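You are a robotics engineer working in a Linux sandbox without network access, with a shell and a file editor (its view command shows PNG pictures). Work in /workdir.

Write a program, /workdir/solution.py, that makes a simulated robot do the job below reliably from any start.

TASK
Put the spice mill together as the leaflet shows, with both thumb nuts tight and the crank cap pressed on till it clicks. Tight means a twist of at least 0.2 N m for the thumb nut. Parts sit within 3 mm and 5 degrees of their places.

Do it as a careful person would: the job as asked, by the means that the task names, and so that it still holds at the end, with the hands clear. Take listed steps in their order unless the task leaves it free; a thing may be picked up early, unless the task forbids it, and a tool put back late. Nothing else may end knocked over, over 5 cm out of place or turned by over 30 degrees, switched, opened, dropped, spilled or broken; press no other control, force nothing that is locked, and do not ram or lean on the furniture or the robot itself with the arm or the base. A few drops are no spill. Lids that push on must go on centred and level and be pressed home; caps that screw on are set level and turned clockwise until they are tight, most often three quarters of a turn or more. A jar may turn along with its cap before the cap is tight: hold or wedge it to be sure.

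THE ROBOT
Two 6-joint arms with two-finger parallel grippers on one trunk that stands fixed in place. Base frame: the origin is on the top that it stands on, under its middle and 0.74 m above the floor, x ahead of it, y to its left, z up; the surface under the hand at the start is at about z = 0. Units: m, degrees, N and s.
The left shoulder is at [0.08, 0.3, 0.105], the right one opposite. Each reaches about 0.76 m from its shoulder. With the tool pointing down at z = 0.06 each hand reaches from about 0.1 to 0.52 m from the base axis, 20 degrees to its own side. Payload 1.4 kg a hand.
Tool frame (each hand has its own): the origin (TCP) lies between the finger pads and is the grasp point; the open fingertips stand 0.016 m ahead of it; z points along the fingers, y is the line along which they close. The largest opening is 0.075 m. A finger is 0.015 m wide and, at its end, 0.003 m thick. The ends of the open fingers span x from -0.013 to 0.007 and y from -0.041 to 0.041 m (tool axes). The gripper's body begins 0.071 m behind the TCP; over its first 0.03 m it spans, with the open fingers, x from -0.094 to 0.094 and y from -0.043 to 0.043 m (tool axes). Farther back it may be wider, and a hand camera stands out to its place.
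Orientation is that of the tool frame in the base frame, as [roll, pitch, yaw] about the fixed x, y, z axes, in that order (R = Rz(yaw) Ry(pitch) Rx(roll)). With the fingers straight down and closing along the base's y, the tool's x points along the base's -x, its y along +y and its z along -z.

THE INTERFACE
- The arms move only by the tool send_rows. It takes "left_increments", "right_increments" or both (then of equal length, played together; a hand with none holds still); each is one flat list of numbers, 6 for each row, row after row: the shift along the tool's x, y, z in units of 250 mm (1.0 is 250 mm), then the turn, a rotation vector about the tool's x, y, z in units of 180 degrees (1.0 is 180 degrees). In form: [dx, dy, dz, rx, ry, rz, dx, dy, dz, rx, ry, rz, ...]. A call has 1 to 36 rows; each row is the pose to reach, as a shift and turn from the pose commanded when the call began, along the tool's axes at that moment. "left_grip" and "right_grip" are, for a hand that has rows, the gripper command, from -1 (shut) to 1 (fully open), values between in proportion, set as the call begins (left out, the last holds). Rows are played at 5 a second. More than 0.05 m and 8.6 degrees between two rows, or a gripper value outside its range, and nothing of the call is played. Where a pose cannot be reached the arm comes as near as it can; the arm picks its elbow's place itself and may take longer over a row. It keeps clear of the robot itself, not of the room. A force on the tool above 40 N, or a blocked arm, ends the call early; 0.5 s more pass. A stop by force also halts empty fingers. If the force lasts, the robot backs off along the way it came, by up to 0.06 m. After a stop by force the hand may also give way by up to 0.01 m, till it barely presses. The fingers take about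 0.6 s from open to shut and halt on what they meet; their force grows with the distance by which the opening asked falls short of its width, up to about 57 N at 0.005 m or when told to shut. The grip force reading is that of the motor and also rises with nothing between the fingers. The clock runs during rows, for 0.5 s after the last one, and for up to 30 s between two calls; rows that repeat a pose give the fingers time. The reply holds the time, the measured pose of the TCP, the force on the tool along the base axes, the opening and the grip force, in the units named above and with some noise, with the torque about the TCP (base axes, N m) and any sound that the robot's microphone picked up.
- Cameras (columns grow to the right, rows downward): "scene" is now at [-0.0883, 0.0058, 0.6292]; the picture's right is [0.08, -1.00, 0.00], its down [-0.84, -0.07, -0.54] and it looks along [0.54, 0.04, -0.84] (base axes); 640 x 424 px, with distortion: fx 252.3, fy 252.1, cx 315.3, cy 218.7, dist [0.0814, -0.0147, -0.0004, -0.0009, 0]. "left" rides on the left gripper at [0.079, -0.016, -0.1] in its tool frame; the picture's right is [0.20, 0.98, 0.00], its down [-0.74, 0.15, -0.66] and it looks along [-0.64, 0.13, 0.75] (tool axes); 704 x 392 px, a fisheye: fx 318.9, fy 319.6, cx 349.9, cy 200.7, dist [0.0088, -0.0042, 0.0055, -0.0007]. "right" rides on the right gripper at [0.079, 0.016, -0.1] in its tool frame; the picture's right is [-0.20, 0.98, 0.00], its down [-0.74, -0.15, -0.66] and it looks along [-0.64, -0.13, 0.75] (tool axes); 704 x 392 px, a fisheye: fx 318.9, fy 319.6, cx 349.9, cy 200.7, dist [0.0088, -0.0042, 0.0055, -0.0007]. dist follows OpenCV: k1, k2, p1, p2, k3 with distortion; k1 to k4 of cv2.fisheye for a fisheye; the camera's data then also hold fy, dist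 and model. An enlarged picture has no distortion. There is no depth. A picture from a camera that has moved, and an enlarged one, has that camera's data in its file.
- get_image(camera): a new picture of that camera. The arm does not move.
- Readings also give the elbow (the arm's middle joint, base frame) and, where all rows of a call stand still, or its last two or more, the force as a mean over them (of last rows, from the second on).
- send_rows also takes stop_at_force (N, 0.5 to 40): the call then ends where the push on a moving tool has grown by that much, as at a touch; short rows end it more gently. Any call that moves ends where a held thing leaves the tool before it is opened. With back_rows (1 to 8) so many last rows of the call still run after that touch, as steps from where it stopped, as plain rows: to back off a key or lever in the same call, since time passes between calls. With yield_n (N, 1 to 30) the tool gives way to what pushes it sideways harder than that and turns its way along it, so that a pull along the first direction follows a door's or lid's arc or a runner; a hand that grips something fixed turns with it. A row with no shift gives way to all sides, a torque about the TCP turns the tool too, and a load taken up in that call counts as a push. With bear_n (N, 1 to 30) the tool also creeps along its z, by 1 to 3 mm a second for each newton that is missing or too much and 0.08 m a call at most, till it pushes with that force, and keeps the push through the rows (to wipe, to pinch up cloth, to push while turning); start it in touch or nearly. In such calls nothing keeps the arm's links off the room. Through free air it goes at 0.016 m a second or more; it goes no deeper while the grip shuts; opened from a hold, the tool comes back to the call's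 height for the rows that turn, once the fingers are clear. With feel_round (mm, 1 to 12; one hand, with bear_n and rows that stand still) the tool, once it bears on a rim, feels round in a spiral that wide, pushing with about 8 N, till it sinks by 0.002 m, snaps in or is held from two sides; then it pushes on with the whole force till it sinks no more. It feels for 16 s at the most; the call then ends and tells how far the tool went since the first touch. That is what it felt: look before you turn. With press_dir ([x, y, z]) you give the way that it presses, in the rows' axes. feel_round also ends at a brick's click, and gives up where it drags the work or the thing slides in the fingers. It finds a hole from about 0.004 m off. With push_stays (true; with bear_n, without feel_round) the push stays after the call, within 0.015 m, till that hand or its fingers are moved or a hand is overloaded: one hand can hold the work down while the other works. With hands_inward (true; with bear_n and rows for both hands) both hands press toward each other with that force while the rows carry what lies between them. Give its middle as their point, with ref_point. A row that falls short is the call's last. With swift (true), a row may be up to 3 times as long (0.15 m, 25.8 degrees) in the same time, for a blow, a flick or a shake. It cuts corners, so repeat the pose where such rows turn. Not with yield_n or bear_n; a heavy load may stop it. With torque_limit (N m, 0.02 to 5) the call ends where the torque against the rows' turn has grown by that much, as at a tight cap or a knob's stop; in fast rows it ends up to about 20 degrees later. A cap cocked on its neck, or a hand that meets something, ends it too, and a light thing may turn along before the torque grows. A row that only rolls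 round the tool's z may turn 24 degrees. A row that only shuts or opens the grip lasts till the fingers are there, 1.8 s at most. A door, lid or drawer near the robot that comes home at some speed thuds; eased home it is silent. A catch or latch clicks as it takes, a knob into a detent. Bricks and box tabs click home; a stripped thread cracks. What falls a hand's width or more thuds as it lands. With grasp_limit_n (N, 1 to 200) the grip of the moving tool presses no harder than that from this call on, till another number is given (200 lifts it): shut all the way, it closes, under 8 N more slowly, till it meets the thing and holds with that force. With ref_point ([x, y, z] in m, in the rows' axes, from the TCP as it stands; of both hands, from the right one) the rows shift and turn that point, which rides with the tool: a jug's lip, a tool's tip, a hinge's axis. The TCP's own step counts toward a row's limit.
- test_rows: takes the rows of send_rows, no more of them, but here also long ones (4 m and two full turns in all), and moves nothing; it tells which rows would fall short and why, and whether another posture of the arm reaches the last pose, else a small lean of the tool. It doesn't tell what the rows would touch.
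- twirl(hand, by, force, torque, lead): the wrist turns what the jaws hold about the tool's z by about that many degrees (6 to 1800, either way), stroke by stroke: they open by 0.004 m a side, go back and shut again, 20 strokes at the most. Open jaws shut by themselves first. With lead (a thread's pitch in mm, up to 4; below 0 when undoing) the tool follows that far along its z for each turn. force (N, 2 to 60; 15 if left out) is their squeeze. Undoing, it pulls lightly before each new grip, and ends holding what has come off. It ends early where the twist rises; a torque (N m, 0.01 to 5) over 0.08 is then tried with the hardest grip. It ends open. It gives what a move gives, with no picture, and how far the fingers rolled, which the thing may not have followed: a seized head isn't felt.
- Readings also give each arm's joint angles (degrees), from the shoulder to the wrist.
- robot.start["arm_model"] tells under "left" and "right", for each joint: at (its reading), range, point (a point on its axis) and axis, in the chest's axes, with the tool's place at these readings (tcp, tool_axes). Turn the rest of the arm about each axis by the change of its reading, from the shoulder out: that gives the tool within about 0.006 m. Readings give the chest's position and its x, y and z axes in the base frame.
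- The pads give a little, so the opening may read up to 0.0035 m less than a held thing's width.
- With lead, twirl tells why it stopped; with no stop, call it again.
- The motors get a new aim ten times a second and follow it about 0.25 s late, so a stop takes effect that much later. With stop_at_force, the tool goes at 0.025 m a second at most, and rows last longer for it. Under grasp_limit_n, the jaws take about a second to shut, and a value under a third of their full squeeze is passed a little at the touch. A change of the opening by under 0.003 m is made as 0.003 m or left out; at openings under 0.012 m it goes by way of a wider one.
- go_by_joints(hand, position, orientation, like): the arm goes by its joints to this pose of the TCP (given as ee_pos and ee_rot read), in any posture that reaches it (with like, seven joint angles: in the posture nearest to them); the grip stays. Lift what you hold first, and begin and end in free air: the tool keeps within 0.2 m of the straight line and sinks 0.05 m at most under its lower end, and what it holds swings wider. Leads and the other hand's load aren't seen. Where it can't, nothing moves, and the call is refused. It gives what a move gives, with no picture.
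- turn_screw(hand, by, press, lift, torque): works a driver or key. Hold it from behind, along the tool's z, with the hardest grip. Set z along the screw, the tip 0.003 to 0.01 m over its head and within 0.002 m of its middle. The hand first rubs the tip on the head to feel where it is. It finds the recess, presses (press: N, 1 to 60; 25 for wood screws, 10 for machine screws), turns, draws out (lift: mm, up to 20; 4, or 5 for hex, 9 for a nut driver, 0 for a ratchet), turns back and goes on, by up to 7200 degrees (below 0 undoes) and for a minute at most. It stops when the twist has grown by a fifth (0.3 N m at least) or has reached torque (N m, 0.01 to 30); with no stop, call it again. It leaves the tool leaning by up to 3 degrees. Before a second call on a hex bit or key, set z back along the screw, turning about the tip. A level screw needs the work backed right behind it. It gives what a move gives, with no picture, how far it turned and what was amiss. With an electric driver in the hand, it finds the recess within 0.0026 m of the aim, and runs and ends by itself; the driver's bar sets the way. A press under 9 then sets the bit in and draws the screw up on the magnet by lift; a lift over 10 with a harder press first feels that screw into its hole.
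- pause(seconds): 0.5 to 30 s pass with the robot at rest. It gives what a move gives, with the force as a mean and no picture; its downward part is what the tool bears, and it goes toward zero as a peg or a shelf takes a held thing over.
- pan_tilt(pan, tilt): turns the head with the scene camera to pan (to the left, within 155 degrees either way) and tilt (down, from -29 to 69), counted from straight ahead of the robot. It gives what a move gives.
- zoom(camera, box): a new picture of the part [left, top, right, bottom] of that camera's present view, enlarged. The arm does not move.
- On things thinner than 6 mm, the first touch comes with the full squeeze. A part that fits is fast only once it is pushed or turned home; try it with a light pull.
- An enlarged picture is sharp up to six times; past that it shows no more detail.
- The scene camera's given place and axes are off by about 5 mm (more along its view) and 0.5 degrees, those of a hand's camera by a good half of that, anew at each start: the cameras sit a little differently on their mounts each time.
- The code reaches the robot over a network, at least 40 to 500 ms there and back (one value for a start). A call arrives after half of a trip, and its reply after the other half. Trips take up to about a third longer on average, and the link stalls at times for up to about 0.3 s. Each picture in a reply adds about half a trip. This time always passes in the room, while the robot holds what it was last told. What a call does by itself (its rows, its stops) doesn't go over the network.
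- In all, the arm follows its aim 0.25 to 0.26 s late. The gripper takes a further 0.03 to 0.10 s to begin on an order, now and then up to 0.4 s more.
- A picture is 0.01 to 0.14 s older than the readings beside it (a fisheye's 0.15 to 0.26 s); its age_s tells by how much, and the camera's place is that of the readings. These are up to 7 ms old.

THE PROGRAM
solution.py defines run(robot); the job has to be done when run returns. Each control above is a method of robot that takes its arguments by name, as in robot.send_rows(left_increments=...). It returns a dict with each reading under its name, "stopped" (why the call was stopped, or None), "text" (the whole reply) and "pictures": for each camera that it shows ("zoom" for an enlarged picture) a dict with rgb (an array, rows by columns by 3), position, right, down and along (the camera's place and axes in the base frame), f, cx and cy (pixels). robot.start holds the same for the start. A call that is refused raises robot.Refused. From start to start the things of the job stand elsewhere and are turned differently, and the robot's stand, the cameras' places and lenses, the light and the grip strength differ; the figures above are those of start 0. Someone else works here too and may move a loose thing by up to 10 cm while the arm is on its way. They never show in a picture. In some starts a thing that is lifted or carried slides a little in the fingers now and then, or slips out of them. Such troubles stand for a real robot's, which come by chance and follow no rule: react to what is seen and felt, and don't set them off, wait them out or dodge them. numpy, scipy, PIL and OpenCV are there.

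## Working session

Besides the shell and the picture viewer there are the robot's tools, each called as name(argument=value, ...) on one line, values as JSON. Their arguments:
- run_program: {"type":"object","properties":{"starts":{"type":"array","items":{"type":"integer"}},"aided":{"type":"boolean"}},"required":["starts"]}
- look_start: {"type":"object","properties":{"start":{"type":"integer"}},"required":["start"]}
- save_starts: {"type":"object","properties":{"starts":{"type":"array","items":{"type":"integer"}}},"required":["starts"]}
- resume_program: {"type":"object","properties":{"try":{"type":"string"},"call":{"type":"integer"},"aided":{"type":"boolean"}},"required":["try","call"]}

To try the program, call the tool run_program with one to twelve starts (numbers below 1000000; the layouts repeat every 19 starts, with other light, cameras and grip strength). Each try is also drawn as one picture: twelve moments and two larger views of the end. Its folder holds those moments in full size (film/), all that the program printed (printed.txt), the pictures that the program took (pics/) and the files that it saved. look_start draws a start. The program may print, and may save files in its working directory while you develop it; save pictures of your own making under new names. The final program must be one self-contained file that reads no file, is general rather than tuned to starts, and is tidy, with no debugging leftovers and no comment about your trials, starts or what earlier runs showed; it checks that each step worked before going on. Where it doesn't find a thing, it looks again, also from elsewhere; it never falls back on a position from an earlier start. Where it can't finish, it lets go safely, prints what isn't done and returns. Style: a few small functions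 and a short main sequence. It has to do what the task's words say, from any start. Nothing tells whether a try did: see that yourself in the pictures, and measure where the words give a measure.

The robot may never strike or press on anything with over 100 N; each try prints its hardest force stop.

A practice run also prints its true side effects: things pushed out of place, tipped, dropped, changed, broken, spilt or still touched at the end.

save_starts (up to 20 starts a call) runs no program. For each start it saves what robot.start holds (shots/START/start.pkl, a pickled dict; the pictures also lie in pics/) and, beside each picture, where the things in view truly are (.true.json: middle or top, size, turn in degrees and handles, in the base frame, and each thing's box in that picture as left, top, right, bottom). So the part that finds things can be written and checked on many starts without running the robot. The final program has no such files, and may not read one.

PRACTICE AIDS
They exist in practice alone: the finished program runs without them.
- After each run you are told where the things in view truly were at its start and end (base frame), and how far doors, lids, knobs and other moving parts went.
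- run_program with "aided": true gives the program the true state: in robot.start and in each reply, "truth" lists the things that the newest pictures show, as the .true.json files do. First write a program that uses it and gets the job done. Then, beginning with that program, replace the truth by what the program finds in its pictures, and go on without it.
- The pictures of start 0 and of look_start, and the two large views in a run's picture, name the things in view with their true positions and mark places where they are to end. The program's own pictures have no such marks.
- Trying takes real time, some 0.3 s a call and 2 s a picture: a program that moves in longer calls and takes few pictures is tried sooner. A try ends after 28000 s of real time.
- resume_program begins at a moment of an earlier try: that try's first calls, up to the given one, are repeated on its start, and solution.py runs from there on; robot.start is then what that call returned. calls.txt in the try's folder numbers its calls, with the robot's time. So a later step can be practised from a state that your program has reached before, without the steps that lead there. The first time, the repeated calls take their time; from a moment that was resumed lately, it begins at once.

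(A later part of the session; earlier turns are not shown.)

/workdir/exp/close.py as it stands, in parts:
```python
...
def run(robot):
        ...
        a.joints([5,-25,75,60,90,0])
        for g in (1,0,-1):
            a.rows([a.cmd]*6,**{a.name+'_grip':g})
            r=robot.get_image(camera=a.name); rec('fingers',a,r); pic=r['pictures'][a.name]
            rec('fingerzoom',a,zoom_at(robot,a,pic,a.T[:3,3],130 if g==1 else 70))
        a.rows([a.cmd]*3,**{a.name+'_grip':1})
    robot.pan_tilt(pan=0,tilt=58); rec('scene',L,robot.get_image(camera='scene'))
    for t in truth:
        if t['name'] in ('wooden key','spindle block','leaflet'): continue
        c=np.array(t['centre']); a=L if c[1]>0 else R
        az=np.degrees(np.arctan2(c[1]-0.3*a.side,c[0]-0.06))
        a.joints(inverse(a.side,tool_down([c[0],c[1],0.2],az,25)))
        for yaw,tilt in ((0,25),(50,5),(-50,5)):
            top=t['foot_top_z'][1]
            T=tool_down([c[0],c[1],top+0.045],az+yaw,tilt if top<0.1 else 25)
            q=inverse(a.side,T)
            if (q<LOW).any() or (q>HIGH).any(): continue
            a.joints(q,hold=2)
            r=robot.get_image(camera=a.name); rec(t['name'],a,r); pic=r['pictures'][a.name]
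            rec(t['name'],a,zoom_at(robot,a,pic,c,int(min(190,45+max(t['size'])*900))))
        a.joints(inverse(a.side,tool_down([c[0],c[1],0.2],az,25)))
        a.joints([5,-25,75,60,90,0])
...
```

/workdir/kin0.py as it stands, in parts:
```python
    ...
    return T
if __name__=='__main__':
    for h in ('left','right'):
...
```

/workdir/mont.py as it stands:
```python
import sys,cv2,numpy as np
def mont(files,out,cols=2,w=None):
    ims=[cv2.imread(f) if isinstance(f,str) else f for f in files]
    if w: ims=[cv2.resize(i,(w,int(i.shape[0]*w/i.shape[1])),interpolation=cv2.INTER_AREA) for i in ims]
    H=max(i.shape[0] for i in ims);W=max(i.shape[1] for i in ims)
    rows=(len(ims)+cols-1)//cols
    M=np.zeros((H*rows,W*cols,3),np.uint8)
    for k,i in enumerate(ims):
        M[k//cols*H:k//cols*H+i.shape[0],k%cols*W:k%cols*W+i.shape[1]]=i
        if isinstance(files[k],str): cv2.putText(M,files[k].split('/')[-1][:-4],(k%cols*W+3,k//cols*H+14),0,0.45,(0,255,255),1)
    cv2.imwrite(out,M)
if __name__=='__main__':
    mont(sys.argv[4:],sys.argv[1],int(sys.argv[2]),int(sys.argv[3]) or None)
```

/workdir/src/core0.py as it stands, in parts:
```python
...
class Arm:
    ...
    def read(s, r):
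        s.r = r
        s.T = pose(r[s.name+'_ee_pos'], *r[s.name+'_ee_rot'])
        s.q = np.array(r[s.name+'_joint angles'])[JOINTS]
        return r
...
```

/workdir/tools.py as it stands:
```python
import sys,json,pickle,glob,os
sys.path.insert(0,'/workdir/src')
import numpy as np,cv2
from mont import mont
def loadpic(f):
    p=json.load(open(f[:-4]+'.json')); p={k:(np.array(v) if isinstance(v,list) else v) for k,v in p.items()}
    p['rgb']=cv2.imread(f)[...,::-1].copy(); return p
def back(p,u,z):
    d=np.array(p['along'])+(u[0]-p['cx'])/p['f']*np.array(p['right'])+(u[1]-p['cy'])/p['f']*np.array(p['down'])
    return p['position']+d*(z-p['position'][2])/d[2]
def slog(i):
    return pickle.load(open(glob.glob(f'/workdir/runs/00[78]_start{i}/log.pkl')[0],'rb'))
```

View /workdir/tmp/a.png

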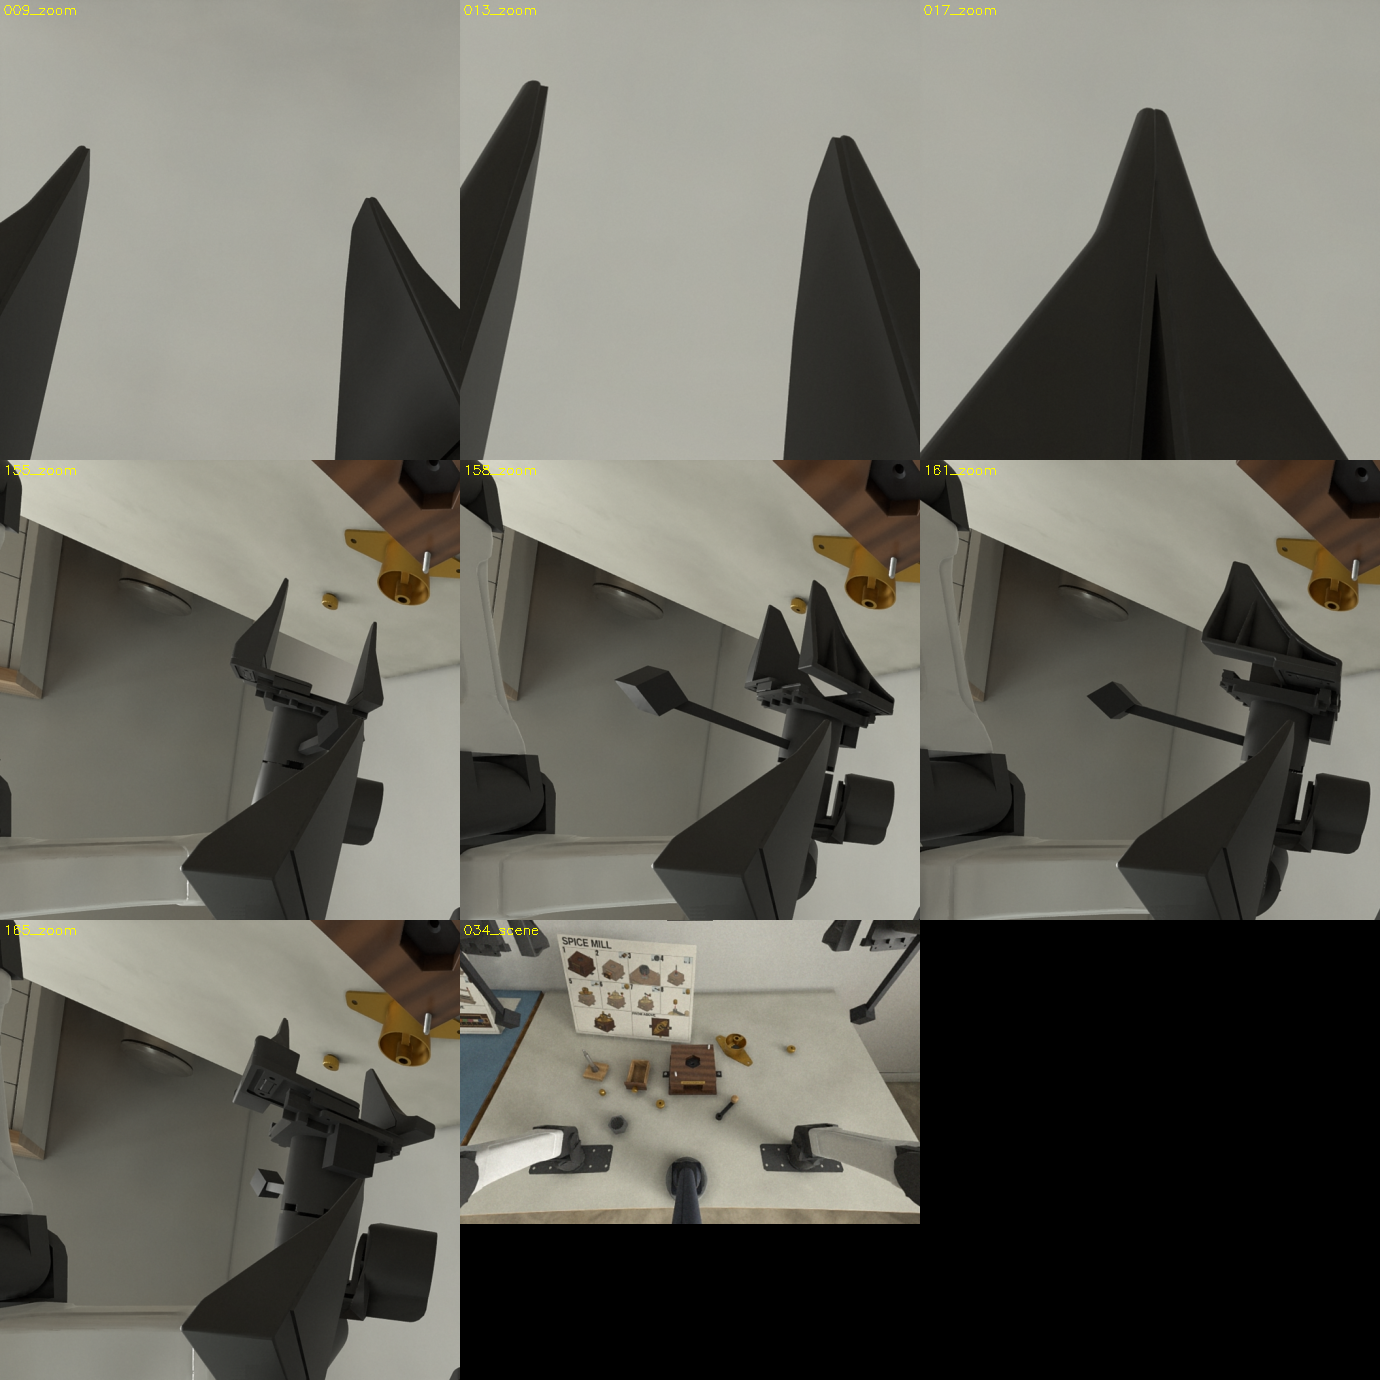

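View /workdir/tmp/b.png

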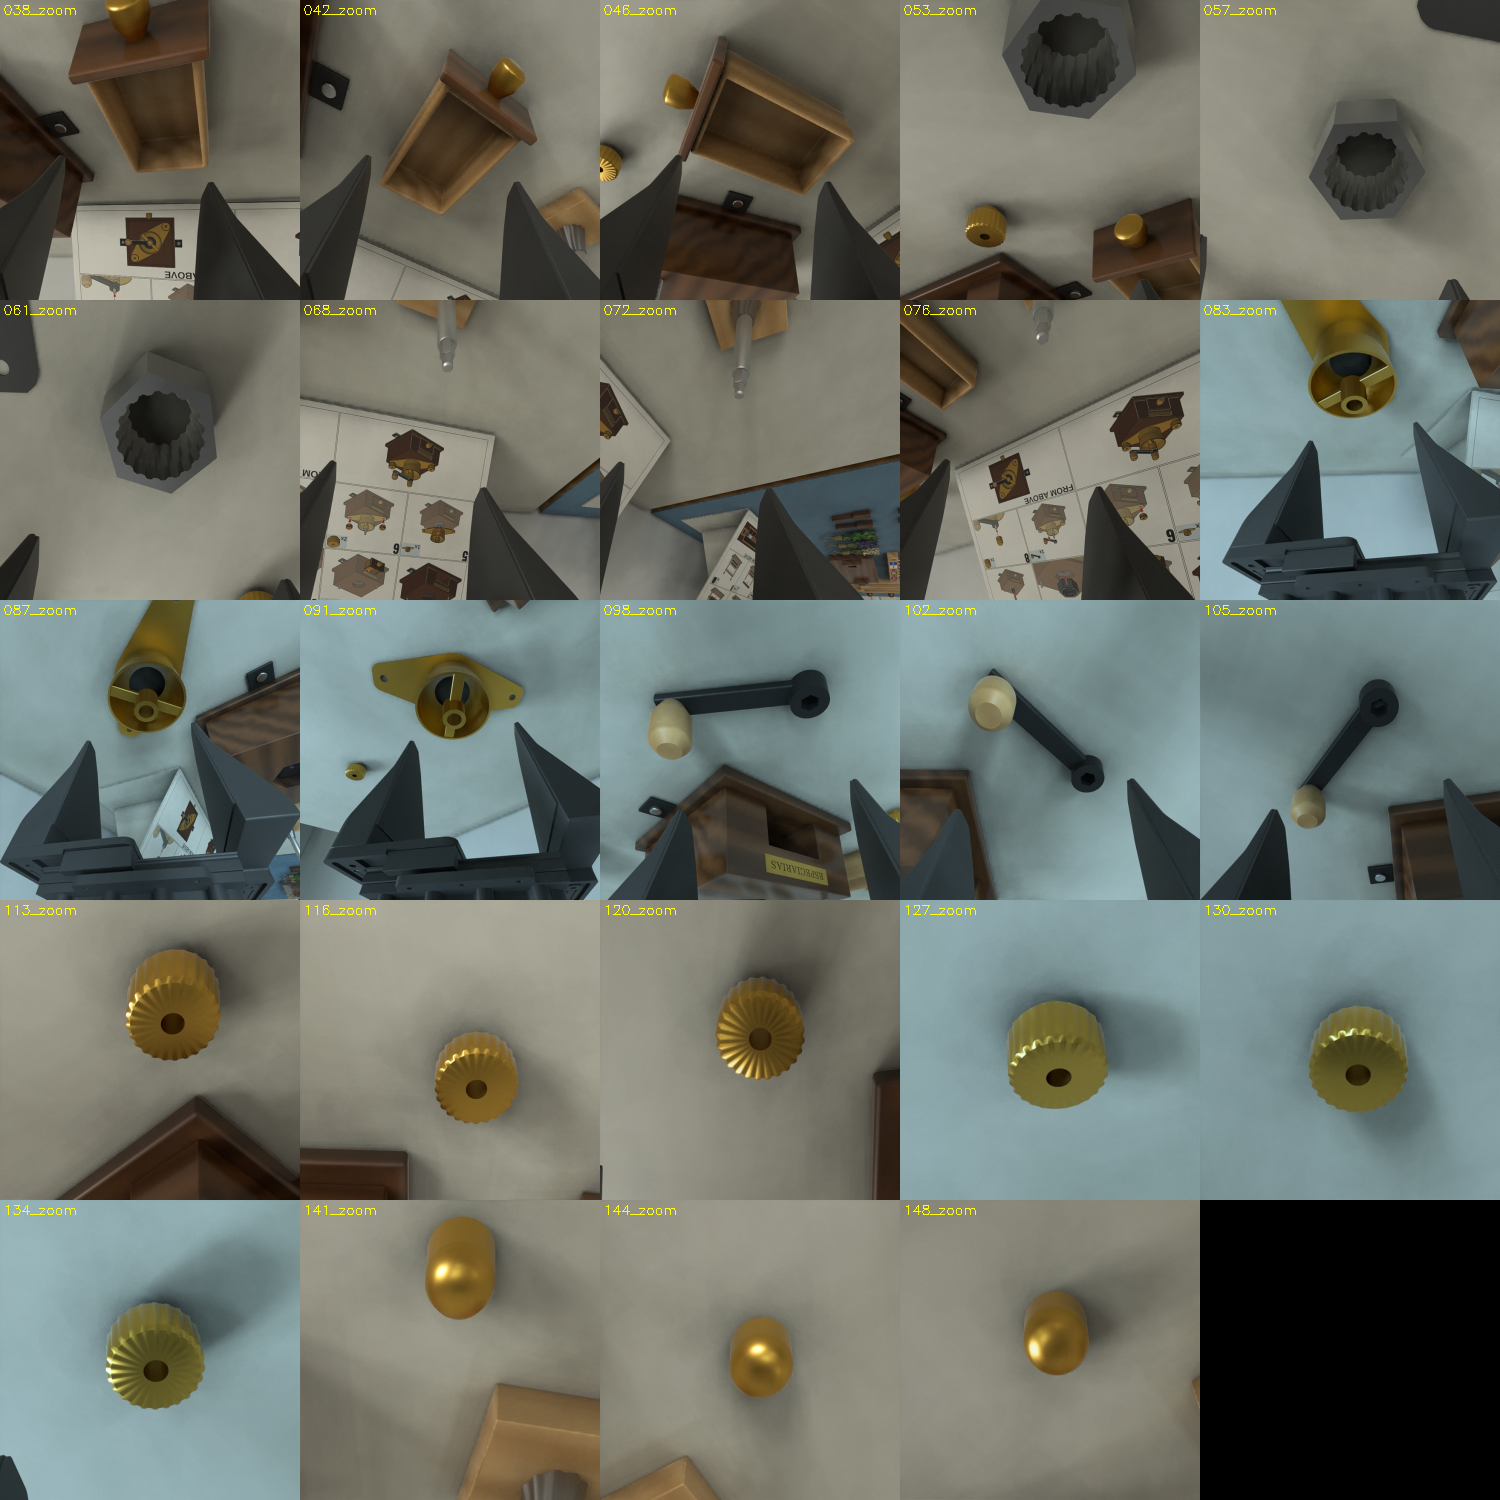

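```bash
cd /workdir; cat > src/geo.py <<'E'
import cv2
import numpy as np
from scipy.spatial import ConvexHull
from scipy.spatial.transform import Rotation

MM = 0.001
inv, norm = np.linalg.inv, np.linalg.norm


# ---------------------------------------------------------------- poses

def pose(p=(0, 0, 0), x=0.0, y=0.0, z=0.0):
    """A 4x4 pose from a position (m) and turns about the fixed x, y, z axes (degrees)."""
    (cx, cy, cz), (sx, sy, sz) = np.cos(np.radians([x, y, z])), np.sin(np.radians([x, y, z]))
    return np.array([[cz * cy, cz * sy * sx - sz * cx, cz * sy * cx + sz * sx, p[0]],
                     [sz * cy, sz * sy * sx + cz * cx, sz * sy * cx - cz * sx, p[1]],
                     [-sy, cy * sx, cy * cx, p[2]], [0, 0, 0, 1]])


def twist(v):
    """A pose from a shift and a rotation vector."""
    T = pose(v[:3])
    T[:3, :3] = cv2.Rodrigues(np.array(v[3:], float))[0]
    return T


def untwist(T):
    return np.r_[T[:3, 3], Rotation.from_matrix(T[:3, :3]).as_rotvec()]


def apply(T, points):
    return np.asarray(points) @ T[:3, :3].T + T[:3, 3]


def heading(T):
    return np.degrees(np.arctan2(T[1, 0], T[0, 0]))


def lean(T):
    return np.degrees(np.arccos(np.clip(T[2, 2], -1, 1)))


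def unit(v):
    return v / np.maximum(norm(v, axis=-1, keepdims=True), 1e-12)

E
cat > src/shape.py <<'E'

# ---------------------------------------------------------------- shapes (sizes in mm)

def box(xs, ys, zs):
    return np.array([(x, y, z) for x in xs for y in ys for z in zs]) * MM


def lathe(*profile, at=(0, 0), sides=40):
    """Corners of a body of revolution (or a prism with few sides) from (radius, height) pairs."""
    a = np.arange(sides) * 2 * np.pi / sides
    return np.vstack([np.c_[at[0] + r * np.cos(a), at[1] + r * np.sin(a), z + 0 * a] for r, z in profile]) * MM


def span(planes, points, rays, grow):
    """Where along the rays they enter and leave a convex body, grown by a margin."""
    slope = rays @ planes[:, :3].T
    t = (grow - planes[:, 3] - points @ planes[:, :3].T) / np.where(abs(slope) < 1e-12, 1e-12, slope)
    return np.where(slope < 0, t, -np.inf).max(1), np.where(slope < 0, np.inf, t).min(1)


class Shape:
    """Convex bodies with convex holes, and sample points along all their edges."""

    def __init__(self, bodies, holes=(), pitch=1.5 * MM):
        self.corners = np.vstack(bodies)
        self.bodies, self.holes, edges = [], [], []
        for k, corners in enumerate([*bodies, *holes]):
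            hull, solid = ConvexHull(corners), k < len(bodies)
            (self.bodies if solid else self.holes).append(np.unique(hull.equations.round(7), axis=0))
            for face, slot in zip(*np.nonzero(hull.neighbors > np.arange(hull.nsimplex)[:, None])):
                n1, n2 = hull.equations[[face, hull.neighbors[face, slot]], :3]
                a, b = corners[np.delete(hull.simplices[face], slot)]
                sharp, count = n1 @ n2 < 0.6, max(1, round(norm(b - a) / pitch))
                if sharp or (solid and n1 @ n2 < 0.99999):
                    edges += [np.r_[a + (b - a) * (i + 0.5) / count, unit(b - a), n1, n2, sharp] for i in range(count)]
        self.edges = np.array(edges)

    def hides(self, points, eye):
        """Which of the points (in the shape's frame) the shape hides from the eye."""
        rays, start, hidden = eye - points, np.zeros(len(points)), np.zeros(len(points), bool)
        for planes in self.holes:
            enter, leave = span(planes, points, rays, 0.2 * MM)
            start = np.where((enter < 0) & (leave > start), leave, start)
        for planes in self.bodies:
            enter, leave = span(planes, points, rays, -0.1 * MM)
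            hidden |= np.maximum(enter, start) < np.minimum(leave, 1)
        return hidden

    def outline(self, T, eye, others=()):
        """Points and directions (in the shape's frame) of the edges that the eye sees."""
        e, own_eye = self.edges, apply(inv(T), eye)
        rays = own_eye - e[:, :3]
        e = e[(e[:, 12] > 0) | ((rays * e[:, 6:9]).sum(1) * (rays * e[:, 9:12]).sum(1) < 0)]
        e = e[~self.hides(e[:, :3], own_eye)]
        for shape, S in others:
            e = e[~shape.hides(apply(inv(S) @ T, e[:, :3]), apply(inv(S), eye))]
        return e[:, :3], e[:, 3:6]

E
cat > src/view.py <<'E'

# ---------------------------------------------------------------- seeing

class View:
    """A picture with its camera; finds the edges of shapes in it."""

    def __init__(self, picture, correction=np.eye(4)):
        self.data, self.rgb = picture, picture["rgb"]
        self.T = pose(picture["position"])
        axes = np.array([picture["right"], picture["down"], picture["along"]]).T
        self.T[:3, :3] = Rotation.from_matrix(axes).as_matrix()
        self.T = correction @ self.T
        self.eye, self.f = self.T[:3, 3], picture["f"]
        self.size = np.array(self.rgb.shape[1::-1])
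        tone = np.log(cv2.GaussianBlur(self.rgb.astype(np.float32), (0, 0), 1.0) + 20)
        tone += 0.7 * (tone - tone.mean(2, keepdims=True))
        self.slopes = [cv2.Sobel(tone, -1, dx, 1 - dx, scale=1 / 8) for dx in (1, 0)]

    def pixels(self, points):
        c, k = apply(inv(self.T), points), self.data.get("dist")
        flat = c[..., :2] / np.maximum(c[..., 2:], 1e-4)
        r = norm(flat, axis=-1, keepdims=True) + 1e-9
        if self.data.get("model") == "fisheye":
            flat *= np.arctan(r) / r * np.polyval([*k[3::-1], 1], np.arctan(r) ** 2)
        elif k is not None:
            flat *= np.polyval([k[4], k[1], k[0], 1], np.minimum(r, 2) ** 2)
        return flat * [self.f, self.data.get("fy", self.f)] + [self.data["cx"] - HALF, self.data["cy"] - HALF]

    def inside(self, uv, border=3):
        return ((uv > border) & (uv < self.size - border)).all(-1)

    def edges(self, shape, T, others=(), most=500):
        """The shape's edge points that show in the picture, their pixels and their normals there."""
        points, along = shape.outline(T, self.eye, others)
        uv = self.pixels(apply(T, points))
        normal = unit(self.pixels(apply(T, points + along * 1e-4)) - uv)[:, ::-1] * (1, -1)
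        keep = np.flatnonzero(self.inside(uv))
        keep = keep[np.linspace(0, len(keep), min(most, len(keep)), endpoint=False).astype(int)]
        return points[keep], uv[keep], normal[keep]

    def contrast(self, uv, normal):
        """How steeply the colour changes across edges with these normals at these pixels."""
        gx, gy = (cv2.remap(g, uv.astype(np.float32), None, cv2.INTER_LINEAR) for g in self.slopes)
        nx, ny = normal[:, 0, None, None], normal[:, 1, None, None]
        return np.maximum(norm(gx * nx + gy * ny, axis=2) - 0.7 * norm(gy * nx - gx * ny, axis=2), 0)

    def match(self, uv, normal, blur):
        """For each edge point, the offset to the likeliest picture edge near it and the trust in that."""
        offsets = np.arange(-int(3 * blur + 2), int(3 * blur + 3))
        line = uv[:, None] + offsets[:, None] * normal[:, None]
        g = sum(self.contrast(line + s * normal[:, None, ::-1] * (1, -1), normal) for s in (-1.5, 0, 1.5)) / 3
        before, g, after = g[:, :-2], g[:, 1:-1], g[:, 2:]
        place = offsets[1:-1] + np.clip(0.5 * (before - after) / (before + after - 2 * g - 1e-9), -0.5, 0.5)
        trust = ((g > before) & (g >= after)) * g ** 2 / (g ** 2 + FAINT ** 2) * np.exp(-0.5 * (place / blur) ** 2)
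        rows, best = np.arange(len(uv)), (trust * np.sqrt(g)).argmax(1)
        return place[rows, best], trust[rows, best]

    def search(self, shape, poses, reach, others=(), level=False):
        """The best of the poses after sliding each by up to reach (m) across the picture, with its score."""
        middle = apply(poses[0], shape.corners.mean(0))
        reach *= self.f / norm(middle - self.eye)
        step = max(1, int(np.ceil(reach / 24)), int(self.f / norm(middle - self.eye) * 0.6 * MM))
        n, maps = int(reach / step) + 1, []
        for a in np.arange(8) * np.pi / 8:
            across, along = (norm(self.slopes[0] * np.cos(b) + self.slopes[1] * np.sin(b), axis=2) for b in (a, a + np.pi / 2))
            g = cv2.dilate(np.maximum(across - 0.7 * along, 0), np.ones((step | 1, step | 1)))[::step, ::step]
            maps.append(np.pad(cv2.GaussianBlur(g / (g + 2 * FAINT), (0, 0), 0.8), n + 1))
        windows = np.lib.stride_tricks.sliding_window_view(np.array(maps), (2 * n + 1, 2 * n + 1), (1, 2))
        score, best, shift = -1, poses[0], np.zeros(2)
        for T in poses:
            _, uv, normal = self.edges(shape, T, others, most=200)
            bins = np.round(np.arctan2(normal[:, 1], normal[:, 0]) * 8 / np.pi).astype(int) % 8
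            u, v = np.round(uv / step).astype(int).T + 1
            scores = windows[bins, v, u].sum(0) / max(len(uv), 20)
            if scores.max() > score:
                score, best = scores.max(), T
                shift = (np.array(np.unravel_index(scores.argmax(), scores.shape))[::-1] - n) * step
        middle = apply(best, shape.corners.mean(0))
        ways = np.eye(3)[:2] if level else np.linalg.svd([middle - self.eye])[2][1:]
        for _ in range(2):
            here = self.pixels(middle)
            move = np.linalg.solve((self.pixels(middle + MM * ways) - here).T / MM, shift) @ ways
            middle, best, shift = middle + move, pose(move) @ best, shift + here - self.pixels(middle + move)
        return best, score

    def fit(self, shape, T, spread, others=(), slack=2 * MM, prior=None):
        """The pose that lays the shape's edges on the picture's, and the share of them that agree.

        spread gives the doubt in the prior pose along (mm) and about (degrees) its own axes."""
        prior = T if prior is None else prior
        stiffness = 1 / (np.array(spread) * np.repeat([MM, np.pi / 180], 3) + 1e-7)
        first = max(2.0, slack * self.f / norm(apply(T, shape.corners.mean(0)) - self.eye))
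        for blur in np.r_[np.geomspace(first, 1.5, 7), 1.5, 1.5]:
            points, uv, normal = self.edges(shape, T, others)
            if len(points) < 12:
                return T, 0.0
            offset, trust = self.match(uv, normal, blur)
            rates = np.array([((self.pixels(apply(T @ twist(d * 1e-5), points)) - uv) * normal).sum(1) for d in np.eye(6)]).T / 1e-5
            step, drift = np.zeros(6), untwist(inv(prior) @ T)
            for _ in range(4):
                weight = np.sqrt(trust / (1 + (2 * (offset - rates @ step) / blur) ** 2) * min(1, 60 / len(uv))) / (0.5 * blur)
                step = np.linalg.lstsq(np.vstack([rates * weight[:, None], np.diag(stiffness)]),
                                       np.r_[offset * weight, -drift * stiffness], rcond=None)[0]
            T = T @ twist(step)
        return T, trust.mean()

E
cat > src/consts_v.py <<'E'
HALF = 0.0
FAINT = 0.012
E
cat > models0.py <<'E'
import sys; sys.path.insert(0,'/workdir/src')
for f in ('geo','consts_v','shape','view'): exec(open(f'/workdir/src/{f}.py').read())
def hexa(af,z0,z1): return lathe((af/np.sqrt(3),z0),(af/np.sqrt(3),z1),sides=6)
def cyl(r,z0,z1,at=(0,0)): return lathe((r,z0),(r,z1),at=at)
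D={};B={}
D['mill']=dict(w=67.5,h=72,pw=75,ph=10,s=51,sr=3,st=88,af=45.5,fl=60,hr=4.5,lw=35,l0=53,l1=66,sw=28,sh=44,bw=12,bl=97,bh=2.5)
def mill(w,h,pw,ph,s,sr,st,af,fl,hr,lw,l0,l1,sw,sh,bw,bl,bh):
    return Shape([box((-w,w),(-w,w),(ph,h)),box((-pw,pw),(-pw,pw),(0,ph)),cyl(sr,h,st,(s,-s)),cyl(sr,h,st,(-s,s)),box((-bw,bw),(-bl,bl),(0,bh))],
      [hexa(af,fl,h),cyl(hr,fl-.01,fl),box((-w,-w+.01),(-lw,lw),(l0,l1)),box((-w,20),(-sw,sw),(ph,sh))],pitch=2.5*MM)
D['drawer']=dict(l=88,w=27,h=32,t=4,f=3,pt=5,pw=32.5,ph=39,kz=20,k0=6,k1=9,k2=16,kl=21)
def drawer(l,w,h,t,f,pt,pw,ph,kz,k0,k1,k2,kl):
    return Shape([box((0,l),(-w,w),(0,h)),box((-pt,0),(-pw,pw),(0,ph)),apply(pose((-pt*MM,0,kz*MM),y=-90),lathe((k0,0),(k1,k2),(k1-2,kl)))],[box((t,l-t),(t-w,w-t),(f,h))],pitch=2*MM)
D['ring']=dict(af=44,h=26,r=17.5,r0=13)
def ring(af,h,r,r0): return Shape([hexa(af,0,h)],[lathe((r0,0),(r,h))])
D['spindle']=dict(cr=12.5,ct=32,ctr=6.5,sr=5.5,sh=90,af=8,hh=101,tr=3.3,th=110)
def spindle(cr,ct,ctr,sr,sh,af,hh,tr,th): return Shape([lathe((cr,8),(ctr,ct)),cyl(sr,ct,sh),hexa(af,sh,hh),cyl(tr,hh,th)])
D['hopper']=dict(s=72,er=12,mr=35,ft=3,hr=3.5,c0=29,c1=35,ch=50,wall=1.6,ur=10,u0=40,u1=63,br=6,bw=3.5,bz=48)
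def hopper(s,er,mr,ft,hr,c0,c1,ch,wall,ur,u0,u1,br,bw,bz):
    return Shape([np.vstack([cyl(er,0,ft,(s,0)),cyl(er,0,ft,(-s,0)),cyl(mr,0,ft)]),lathe((c0,ft),(c1,ch)),cyl(ur,ch,u1)],
       [cyl(hr,0,ft,(s,0)),cyl(hr,0,ft,(-s,0)),cyl(br,u1-20,u1)],pitch=2*MM)
D['crank']=dict(hr=9.5,hh=12,af=8.4,aw=6,a0=0,a1=5,al=75,kx=70,k0=7,k1=10.5,kz1=13,kz2=25,k3=6,kh=33)
def crank(hr,hh,af,aw,a0,a1,al,kx,k0,k1,kz1,kz2,k3,kh):
    return Shape([cyl(hr,0,hh),box((0,al),(-aw,aw),(a0,a1)),lathe((k0,a1),(k1,kz1),(k1,kz2),(k3,kh),at=(kx,0))],[hexa(af,0,hh)])
D['nut']=dict(r=13,h=18,hr=3.3)
def nut(r,h,hr): return Shape([cyl(r,0,h)],[cyl(hr,0,h)],pitch=MM)
D['cap']=dict(r=9,h1=13,r2=6,h=18)
def cap(r,h1,r2,h): return Shape([lathe((r,0),(r,h1),(r2,h))],pitch=MM)
import json,os
if os.path.exists('/workdir/dims.json'):
    for k,v in json.load(open('/workdir/dims.json')).items(): D[k].update({a:b for a,b in v.items() if a in D[k]})
def build(n,d=None): return globals()[n](**(d or D[n]))
NAME={'mill drawer':'drawer','ring burr':'ring','burr spindle':'spindle','brass hopper':'hopper','mill crank':'crank','thumb nut':'nut','crank cap':'cap'}
def truepose(t):
    n=NAME[t['name']]; c=t['centre']; T=pose((c[0],c[1],t['foot_top_z'][0]),z=t['yaw'])
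    if n=='drawer': return T@pose(z=90)@pose((-0.031,0,0))
    if n=='ring': return T@pose(z=90)
    if n=='crank': return T@pose((-0.0355,0,0))
    return T
def draw(v,shape,T,others=(),im=None,s=1,col=(0,255,0)):
    if im is None: im=cv2.resize(v.rgb[...,::-1],None,fx=s,fy=s,interpolation=cv2.INTER_CUBIC).copy()
    p,uv,n=v.edges(shape,T,others,most=3000)
    if len(uv):
      o,t=v.match(uv,n,1.5)
      for u,tt in zip(uv,t): cv2.circle(im,tuple(int(x) for x in ((u+.5)*s-.5)*16),int(16*1.0),col if tt>.3 else (0,0,255),-1,cv2.LINE_AA,4)
    return im
E
python3 - <<'E'
from tools import *
from models0 import *
log=slog(3); ims=[]
for r in log[2:9]+[log[1]]:
    v=View(r['pictures']['zoom'])
    c=min([t for t in log[0]['truth'] if t['name'] in NAME],key=lambda t:norm(v.pixels(np.array(t['centre']))-v.size/2))
    n=NAME[c['name']];sh=build(n);T=truepose(c)
    T,s=v.search(sh,[T],0.02,level=True); T2,q=v.fit(sh,T,[5,5,0,0,0,3])
    print(n,s,q,(T2[:3,3]-truepose(c)[:3,3]).round(4),heading(inv(truepose(c))@T2))
    ims.append(draw(v,sh,T2,s=1.5)[60:580,230:730])
mont(ims,'tmp/a.png',3)
E
```

```text
ring 0.582169274320904 0.5434840707046984 [-0.0083 -0.0012 -0.    ] -0.77805478965154
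spindle 0.6128913897100577 0.6046798452630608 [-0.013  -0.0027  0.    ] 0.4515751108314421
hopper 0.7470386775864313 0.5561417379436299 [-0.0112  0.0071 -0.    ] -0.06938591076341037
crank 0.7717062753147048 0.7517265303420063 [-0.0069  0.0034 -0.    ] 0.35568631012172436
nut 0.764684962261983 0.6514919326923806 [-0.0091  0.0008 -0.    ] -0.399089608207986
nut 0.8095795684085276 0.6043086005545334 [-0.01    0.0107 -0.    ] -0.0555649407470238
cap 0.768217894411089 0.5952480510205795 [-0.0106 -0.0029 -0.    ] 0.10205346051192006
drawer 0.6599377067824344 0.6381156303139028 [-0.0125 -0.0013 -0.    ] 0.8976857282892956
```

View /workdir/tmp/a.png

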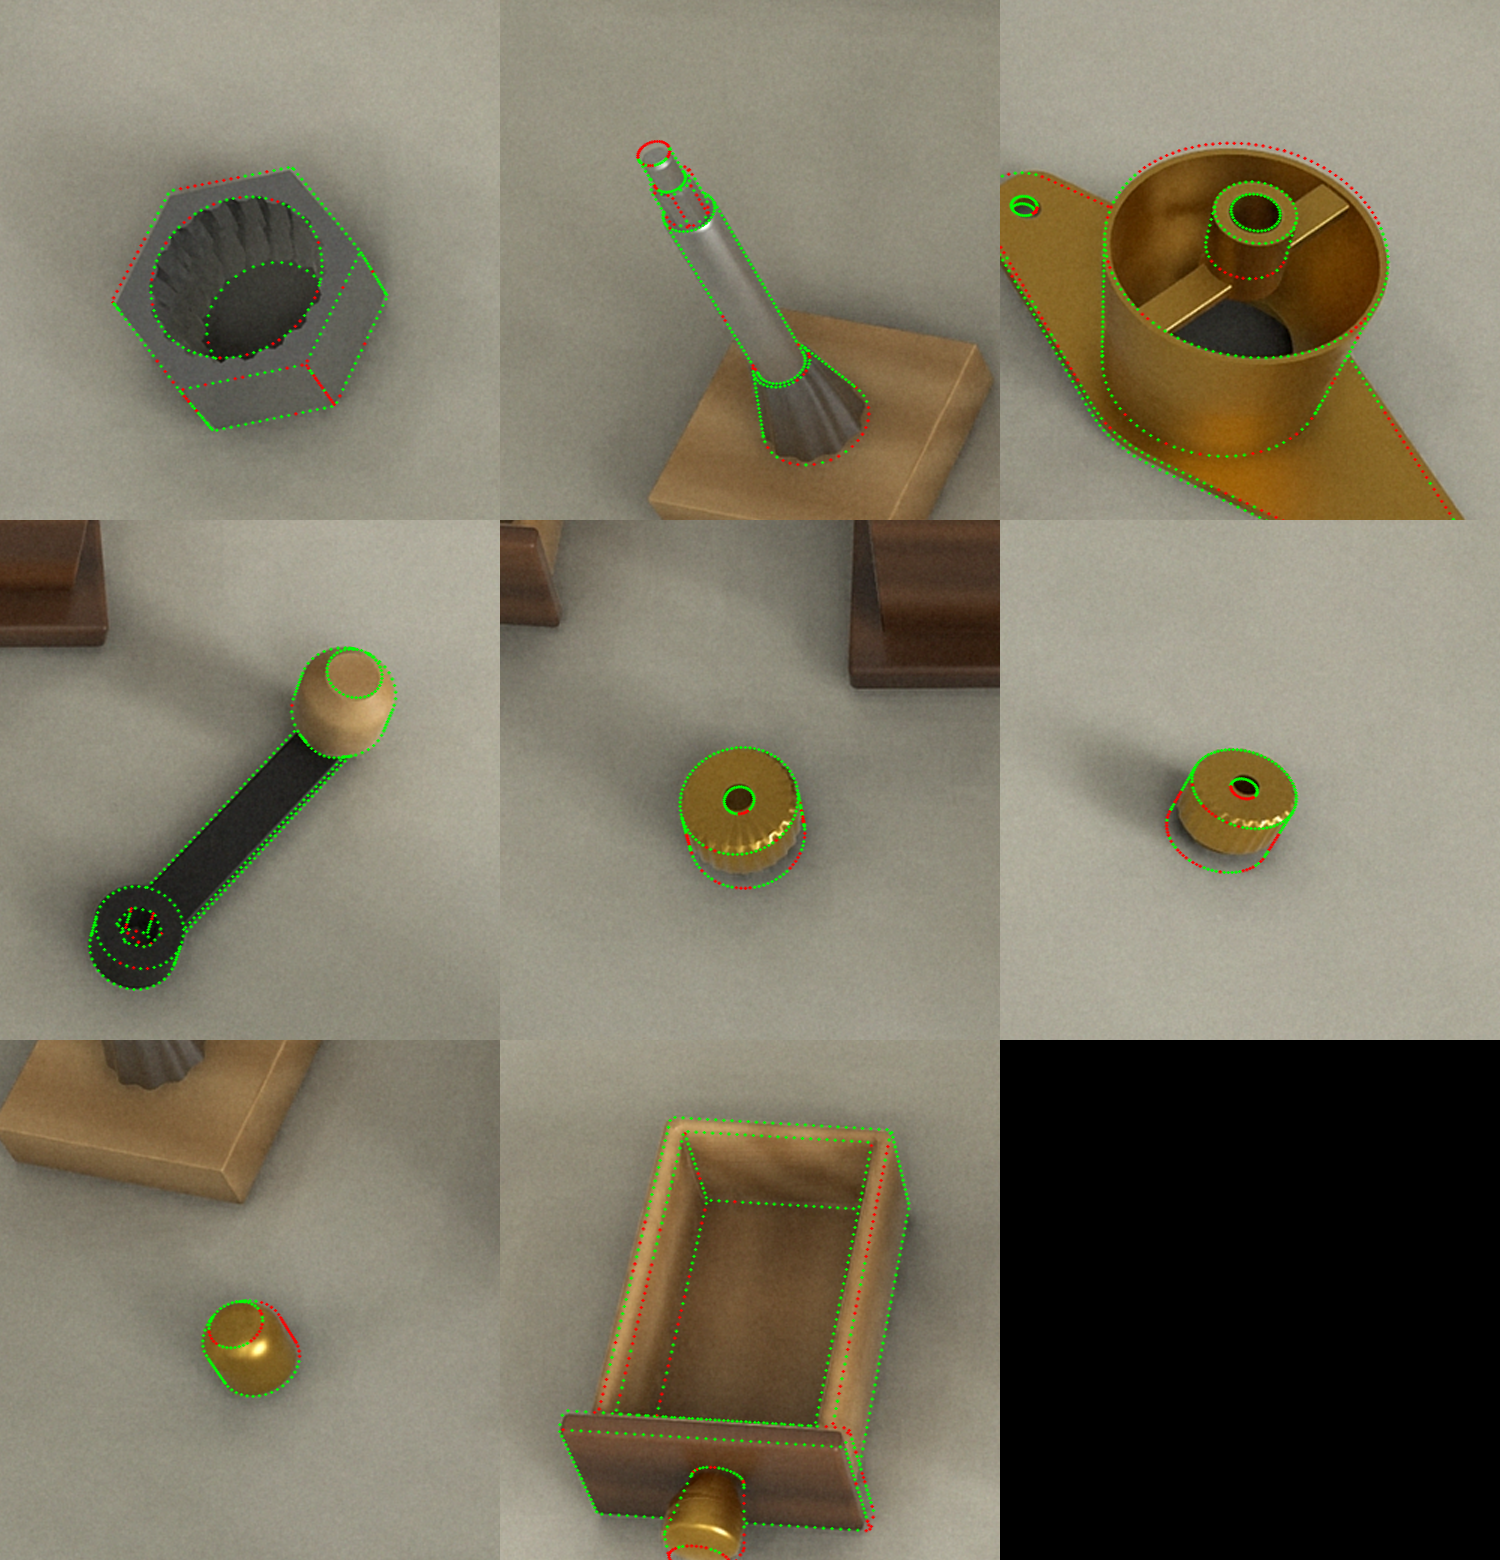

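```bash
cd /workdir; python3 - <<'E'
import re
s=open('models0.py').read()
s=s.replace("""D['nut']=dict(r=13,h=18,hr=3.3)
def nut(r,h,hr): return Shape([cyl(r,0,h)],[cyl(hr,0,h)],pitch=MM)""","""D['nut']=dict(r=12.7,h=18,hr=3.2,z0=5)
def nut(r,h,hr,z0): return Shape([cyl(r,z0,h),cyl(7,0,z0)],[cyl(hr,h-.01,h)],pitch=MM)""")
s=s.replace("ch=50,wall","ch=48,wall").replace("ur=10,u0=40,u1=63","ur=10,u0=40,u1=63").replace("[hexa(af,0,hh)])","[hexa(af,hh-.01,hh)])").replace("[lathe((r0,0),(r,h))]","[cyl(r,h-.01,h)]")
s=s.replace("cyl(br,u1-20,u1)]","cyl(br,u1-.01,u1),cyl(c1-wall,ch-.01,ch)]").replace("cyl(ur,ch,u1)","cyl(ur,ch-.5,u1)")
open('models0.py','w').write(s)
s=open('src/view.py').read()
s=s.replace("for dx in (1, 0)]\n","for dx in (1, 0)]\n        self.faint = max(FAINT, 3 * np.median(norm(self.slopes[0][::4, ::4], axis=2)))\n").replace("g ** 2 + FAINT ** 2","g ** 2 + self.faint ** 2").replace("g + 2 * FAINT","g + 2 * self.faint")
open('src/view.py','w').write(s)
E
cat > bundle.py <<'E'
from tools import *
from models0 import *
from scipy.spatial import cKDTree
from scipy.optimize import least_squares
np.set_printoptions(precision=3,suppress=True,linewidth=160)
def bundle(n,inst,iters=5,fixed=(),blurs=(4,3,2,1.5,1.5),sd=1.5):
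    keys=[k for k in D[n] if k not in fixed]
    for it in range(iters):
        sh=build(n); alt=[build(n,{**D[n],k:D[n][k]+0.02}) for k in keys]
        tree=lambda s: cKDTree(np.c_[s.edges[:,:3],0.003*abs(s.edges[:,3:6])])
        trees=[tree(a) for a in alt]
        H=np.eye(len(keys))/sd**2; g=np.zeros(len(keys)); Q=[]
        for I in inst:
            v=I['v']; I['T'],q=v.fit(sh,I['T'],I['spread'],I.get('others',()),slack=1*MM if it else 2*MM); T=I['T']; Q.append(q); I['q']=q
            p,al=sh.outline(T,v.eye,I.get('others',())); uv=v.pixels(apply(T,p))
            nr=unit(v.pixels(apply(T,p+al*1e-4))-uv)[:,::-1]*(1,-1); k=v.inside(uv); p,al,uv,nr=p[k],al[k],uv[k],nr[k]
            if len(p)<20 or q<0.3: continue
            b=blurs[min(it,len(blurs)-1)]*I.get('b',1); o,t=v.match(uv,nr,b)
            Jp=np.array([((v.pixels(apply(T@twist(d*1e-5),p))-uv)*nr).sum(1) for d in np.eye(6)]).T/1e-5
            Jd=[]
            for a,tr in zip(alt,trees):
                d,i=tr.query(np.c_[p,0.003*abs(al)]); dp=a.edges[i,:3]-p; dp-=al*(dp*al).sum(1,keepdims=True); dp[norm(dp,axis=1)>6e-5]=0
                Jd.append(((v.pixels(apply(T,p+dp))-uv)*nr).sum(1)/0.02)
            Jd=np.array(Jd).T; w=t/(1+(o/b)**2)/I.get('b',1)**2
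            A=Jp.T@(Jp*w[:,None])+np.diag(1/(np.array(I['spread'])*np.repeat([MM,np.pi/180],3)+1e-7)**2); Bm=Jp.T@(Jd*w[:,None])
            H+=Jd.T@(Jd*w[:,None])-Bm.T@np.linalg.solve(A,Bm); g+=Jd.T@(w*o)-Bm.T@np.linalg.solve(A,Jp.T@(w*o))
        st=np.clip(np.linalg.solve(H,g)*1.3,-1.5,1.5)
        for k,s in zip(keys,st): D[n][k]=round(float(D[n][k]+s),3)
    print(n,len(inst),'q',np.round(np.mean(Q),3),{k:round(x,2) for k,x in D[n].items()},'last',abs(st).max().round(2))
    json.dump(D,open('dims.json','w'))
def scene_instances():
    inst={n:[] for n in D}
    SH={n:build(n) for n in D}
    for i in range(19):
        if i==7: continue
        log=slog(i); tr=[t for t in log[0]['truth'] if t['name'] not in ('wooden key','spindle block')]
        obs=[]
        for t,r in zip(tr,log[1:]):
            if t['name'] not in NAME: continue
            v=View(r['pictures']['zoom']); n=NAME[t['name']]; T0=truepose(t)
            T,s=v.search(SH[n],[T0],0.02,level=True); T,q=v.fit(SH[n],T,[5,5,0,0,0,2])
            if q>0.4: obs.append((n,r['pictures']['zoom'],T0,T,v.eye,SH[n].corners.mean(0)))
        eye=obs[0][4]
        def C(x): return pose(eye)@twist(x)@pose(-eye)
        def res(x): return np.r_[np.ravel([unit(apply(inv(C(x))@T0,m)-eye)-unit(apply(T,m)-eye) for _,_,T0,T,_,m in obs])*0.7/0.0005,x[:3]/0.005,x[3:]/0.009]
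        s=least_squares(res,np.zeros(6),loss='soft_l1'); corr=C(s.x)
        print(i,len(obs),s.x[:3]*1000,np.degrees(s.x[3:]),'rms mm',np.sqrt((s.fun[:-6]**2).mean()*1.5)*.5)
        for n,pic,T0,T,_,_ in obs: inst[n].append(dict(pic=pic,corr=corr,T=T0,spread=[3,3,0,0,0,2],start=i))
        v=View(log[len(tr)+1]['pictures']['zoom'],corr); c=back(dict(v.data),v.size/2,0.04)
        T,s=v.search(SH['mill'],[pose((c[0],c[1],0),z=a) for a in range(-21,22,3)],0.07,level=True); T,q=v.fit(SH['mill'],T,[10,10,0,0,0,5])
        print('   mill',T[:2,3],round(heading(T),1),round(s,2),round(q,2))
        inst['mill'].append(dict(pic=v.data,corr=corr,T=T,spread=[3,3,0,0,0,2],start=i))
    pickle.dump(inst,open('tmp/inst.pkl','wb'))
if __name__=='__main__':
    if 'scan' in sys.argv: scene_instances()
    inst=pickle.load(open('tmp/inst.pkl','rb'))
    for n in [a for a in sys.argv[1:] if a in D]:
        for I in inst[n]: I['v']=View(I['pic'],I['corr'])
        bundle(n,inst[n],iters=6)
        for I in inst[n]: del I['v']
E
time python3 bundle.py scan mill drawer ring spindle hopper crank nut cap
```

```text
0 8 [ 2.616 -0.371 -6.121] [-0.03  -0.012  0.238] rms mm 0.3798369405504599
   mill [0.325 0.18 ] -0.2 0.79 0.77
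1 8 [-2.819 -3.887  6.959] [-0.336  0.579 -0.009] rms mm 0.6603121029848783
   mill [ 0.326 -0.069] -0.1 0.79 0.66
2 8 [-2.72  -1.543 -7.38 ] [-0.111 -0.084 -0.374] rms mm 0.5770398074712926
   mill [ 0.326 -0.12 ] 0.0 0.7 0.72
3 8 [-0.162  0.315  8.711] [ 0.047 -0.301 -0.496] rms mm 0.5722825209843255
   mill [ 0.325 -0.02 ] -0.2 0.65 0.69
4 8 [-1.749 -0.565 -0.302] [ 0.509 -0.34   0.071] rms mm 0.27957091621991
   mill [ 0.326 -0.02 ] -0.2 0.79 0.77
5 8 [-3.234 -0.934 -2.511] [0.12  0.274 0.221] rms mm 0.6060274037401155
   mill [0.326 0.031] -0.2 0.67 0.68
6 8 [ 1.856 -0.91   1.142] [ 0.552  0.479 -0.382] rms mm 0.5417371258982345
   mill [0.326 0.03 ] -0.4 0.65 0.72
8 7 [ 4.323 -3.674 -0.58 ] [-0.469 -0.234 -0.119] rms mm 0.2959342047775557
   mill [ 0.326 -0.069] -0.1 0.76 0.7
9 8 [ -0.018   5.294 -12.522] [ 0.357 -0.359  0.133] rms mm 0.5585889049160604
   mill [0.324 0.18 ] 0.1 0.75 0.75
10 8 [ 1.473  0.604 -3.516] [ 0.157 -0.259  0.119] rms mm 0.3151622130926516
   mill [0.275 0.03 ] -0.2 0.68 0.73
11 8 [-2.24  -2.143  1.552] [ 0.071  0.002 -0.077] rms mm 0.3132485476590961
   mill [ 0.325 -0.02 ] -0.3 0.73 0.75
12 8 [-3.491  2.395 -4.304] [0.524 0.004 0.275] rms mm 0.389595863578012
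   mill [ 0.326 -0.019] -0.3 0.77 0.72
13 8 [ 3.315  0.599 -0.468] [ 0.054  0.    -0.19 ] rms mm 0.4028161678342194
   mill [ 0.325 -0.02 ] -0.2 0.79 0.78
14 8 [  2.073   2.283 -10.398] [-0.739 -0.52  -0.593] rms mm 0.7451737791138201
   mill [ 0.325 -0.069] -0.2 0.75 0.8
15 8 [ 3.393 -1.605 -6.329] [-0.23   0.029  0.027] rms mm 0.81951252196372
   mill [ 0.326 -0.069] -0.1 0.8 0.72
16 8 [-4.167 -3.653  3.429] [-0.179  0.054 -0.345] rms mm 0.3369917661697219
   mill [ 0.325 -0.07 ] 0.1 0.82 0.77
17 7 [1.657 0.077 0.704] [-0.109  0.081  0.047] rms mm 0.5166916550121214
   mill [0.326 0.18 ] -0.2 0.79 0.74
18 8 [7.475 1.397 2.014] [-0.074  0.032 -0.151] rms mm 0.39211283376566936
   mill [ 0.326 -0.02 ] -0.1 0.76 0.72
mill 18 q 0.879 {'w': 67.71, 'h': 74.91, 'pw': 75.54, 'ph': 11.38, 's': 50.93, 'sr': 2.77, 'st': 88.81, 'af': 44.86, 'fl': 62.3, 'hr': 5.18, 'lw': 35.16, 'l0': 54.68, 'l1': 69.49, 'sw': 29.47, 'sh': 48.03, 'bw': 12.25, 'bl': 97.52, 'bh': 3.36} last 0.28
drawer 18 q 0.616 {'l': 88.54, 'w': 27.29, 'h': 32.0, 't': 3.31, 'f': 2.33, 'pt': 5.99, 'pw': 31.98, 'ph': 39.52, 'kz': 19.83, 'k0': 5.18, 'k1': 8.92, 'k2': 13.92, 'kl': 18.12} last 0.15
ring 18 q 0.782 {'af': 44.08, 'h': 25.28, 'r': 17.69, 'r0': 13.0} last 0.02
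spindle 18 q 0.77 {'cr': 12.14, 'ct': 32.67, 'ctr': 6.9, 'sr': 5.99, 'sh': 90.35, 'af': 8.02, 'hh': 100.62, 'tr': 3.29, 'th': 108.47} last 0.11
hopper 18 q 0.858 {'s': 72.18, 'er': 14.53, 'mr': 35.45, 'ft': 2.48, 'hr': 3.78, 'c0': 29.88, 'c1': 33.86, 'ch': 47.87, 'wall': -0.04, 'ur': 10.65, 'u0': 40.0, 'u1': 62.73, 'br': 6.31, 'bw': 3.5, 'bz': 48.0} last 0.08
crank 18 q 0.88 {'hr': 9.91, 'hh': 10.71, 'af': 8.09, 'aw': 5.92, 'a0': 0.64, 'a1': 4.0, 'al': 74.53, 'kx': 70.03, 'k0': 5.78, 'k1': 10.41, 'kz1': 13.3, 'kz2': 27.09, 'k3': 7.32, 'kh': 31.21} last 0.18
nut 36 q 0.841 {'r': 12.32, 'h': 16.47, 'hr': 3.13, 'z0': 3.11} last 0.06
cap 16 q 0.78 {'r': 8.55, 'h1': 13.5, 'r2': 6.14, 'h': 17.99} last 0.03
real	1m37.432s
user	1m34.625s
sys	0m2.880s
```

```bash
cd /workdir; python3 - <<'E'
from tools import *
from models0 import *
log=pickle.load(open('runs/009_start3/log.pkl','rb'))
ims=[]
for tag,h,rd,r in log:
    if tag=='fingers' and rd[h+'_grip_width']>0.07:
        v=View(r['pictures'][h]); T=pose(rd[h+'_ee_pos'],*rd[h+'_ee_rot']); w=rd[h+'_grip_width']
        for s in (1,-1):
            X,Z=np.meshgrid(np.arange(-90,30,0.25),np.arange(-80,30,0.25))
            P=np.stack([X*MM,0*X+s*w/2,Z*MM],-1)
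            uv=v.pixels(apply(T,P)).astype(np.float32)
            im=cv2.remap(v.rgb[...,::-1],uv,None,cv2.INTER_CUBIC); im=(255*(im/255.)**0.5).astype(np.uint8)
            for x in range(-90,30,10): cv2.line(im,((x+90)*4,0),((x+90)*4,440),(0,0,255) if x==0 else (0,150,150),1)
            for z in range(-80,30,10): cv2.line(im,(0,(z+80)*4),(480,(z+80)*4),(0,0,255) if z==0 else (0,150,150),1)
            ims.append(im)
z=[r for tag,h,rd,r in log if tag=='other'][5]['pictures']['zoom']['rgb'][120:560,224:704,::-1]
z2=[r for tag,h,rd,r in log if tag=='other'][1]['pictures']['zoom']['rgb'][120:560,224:704,::-1]
mont(ims+[(255*(x/255.)**0.6).astype(np.uint8) for x in (z,z2)],'tmp/a.png',3)
E
```

```text
(no output)
```

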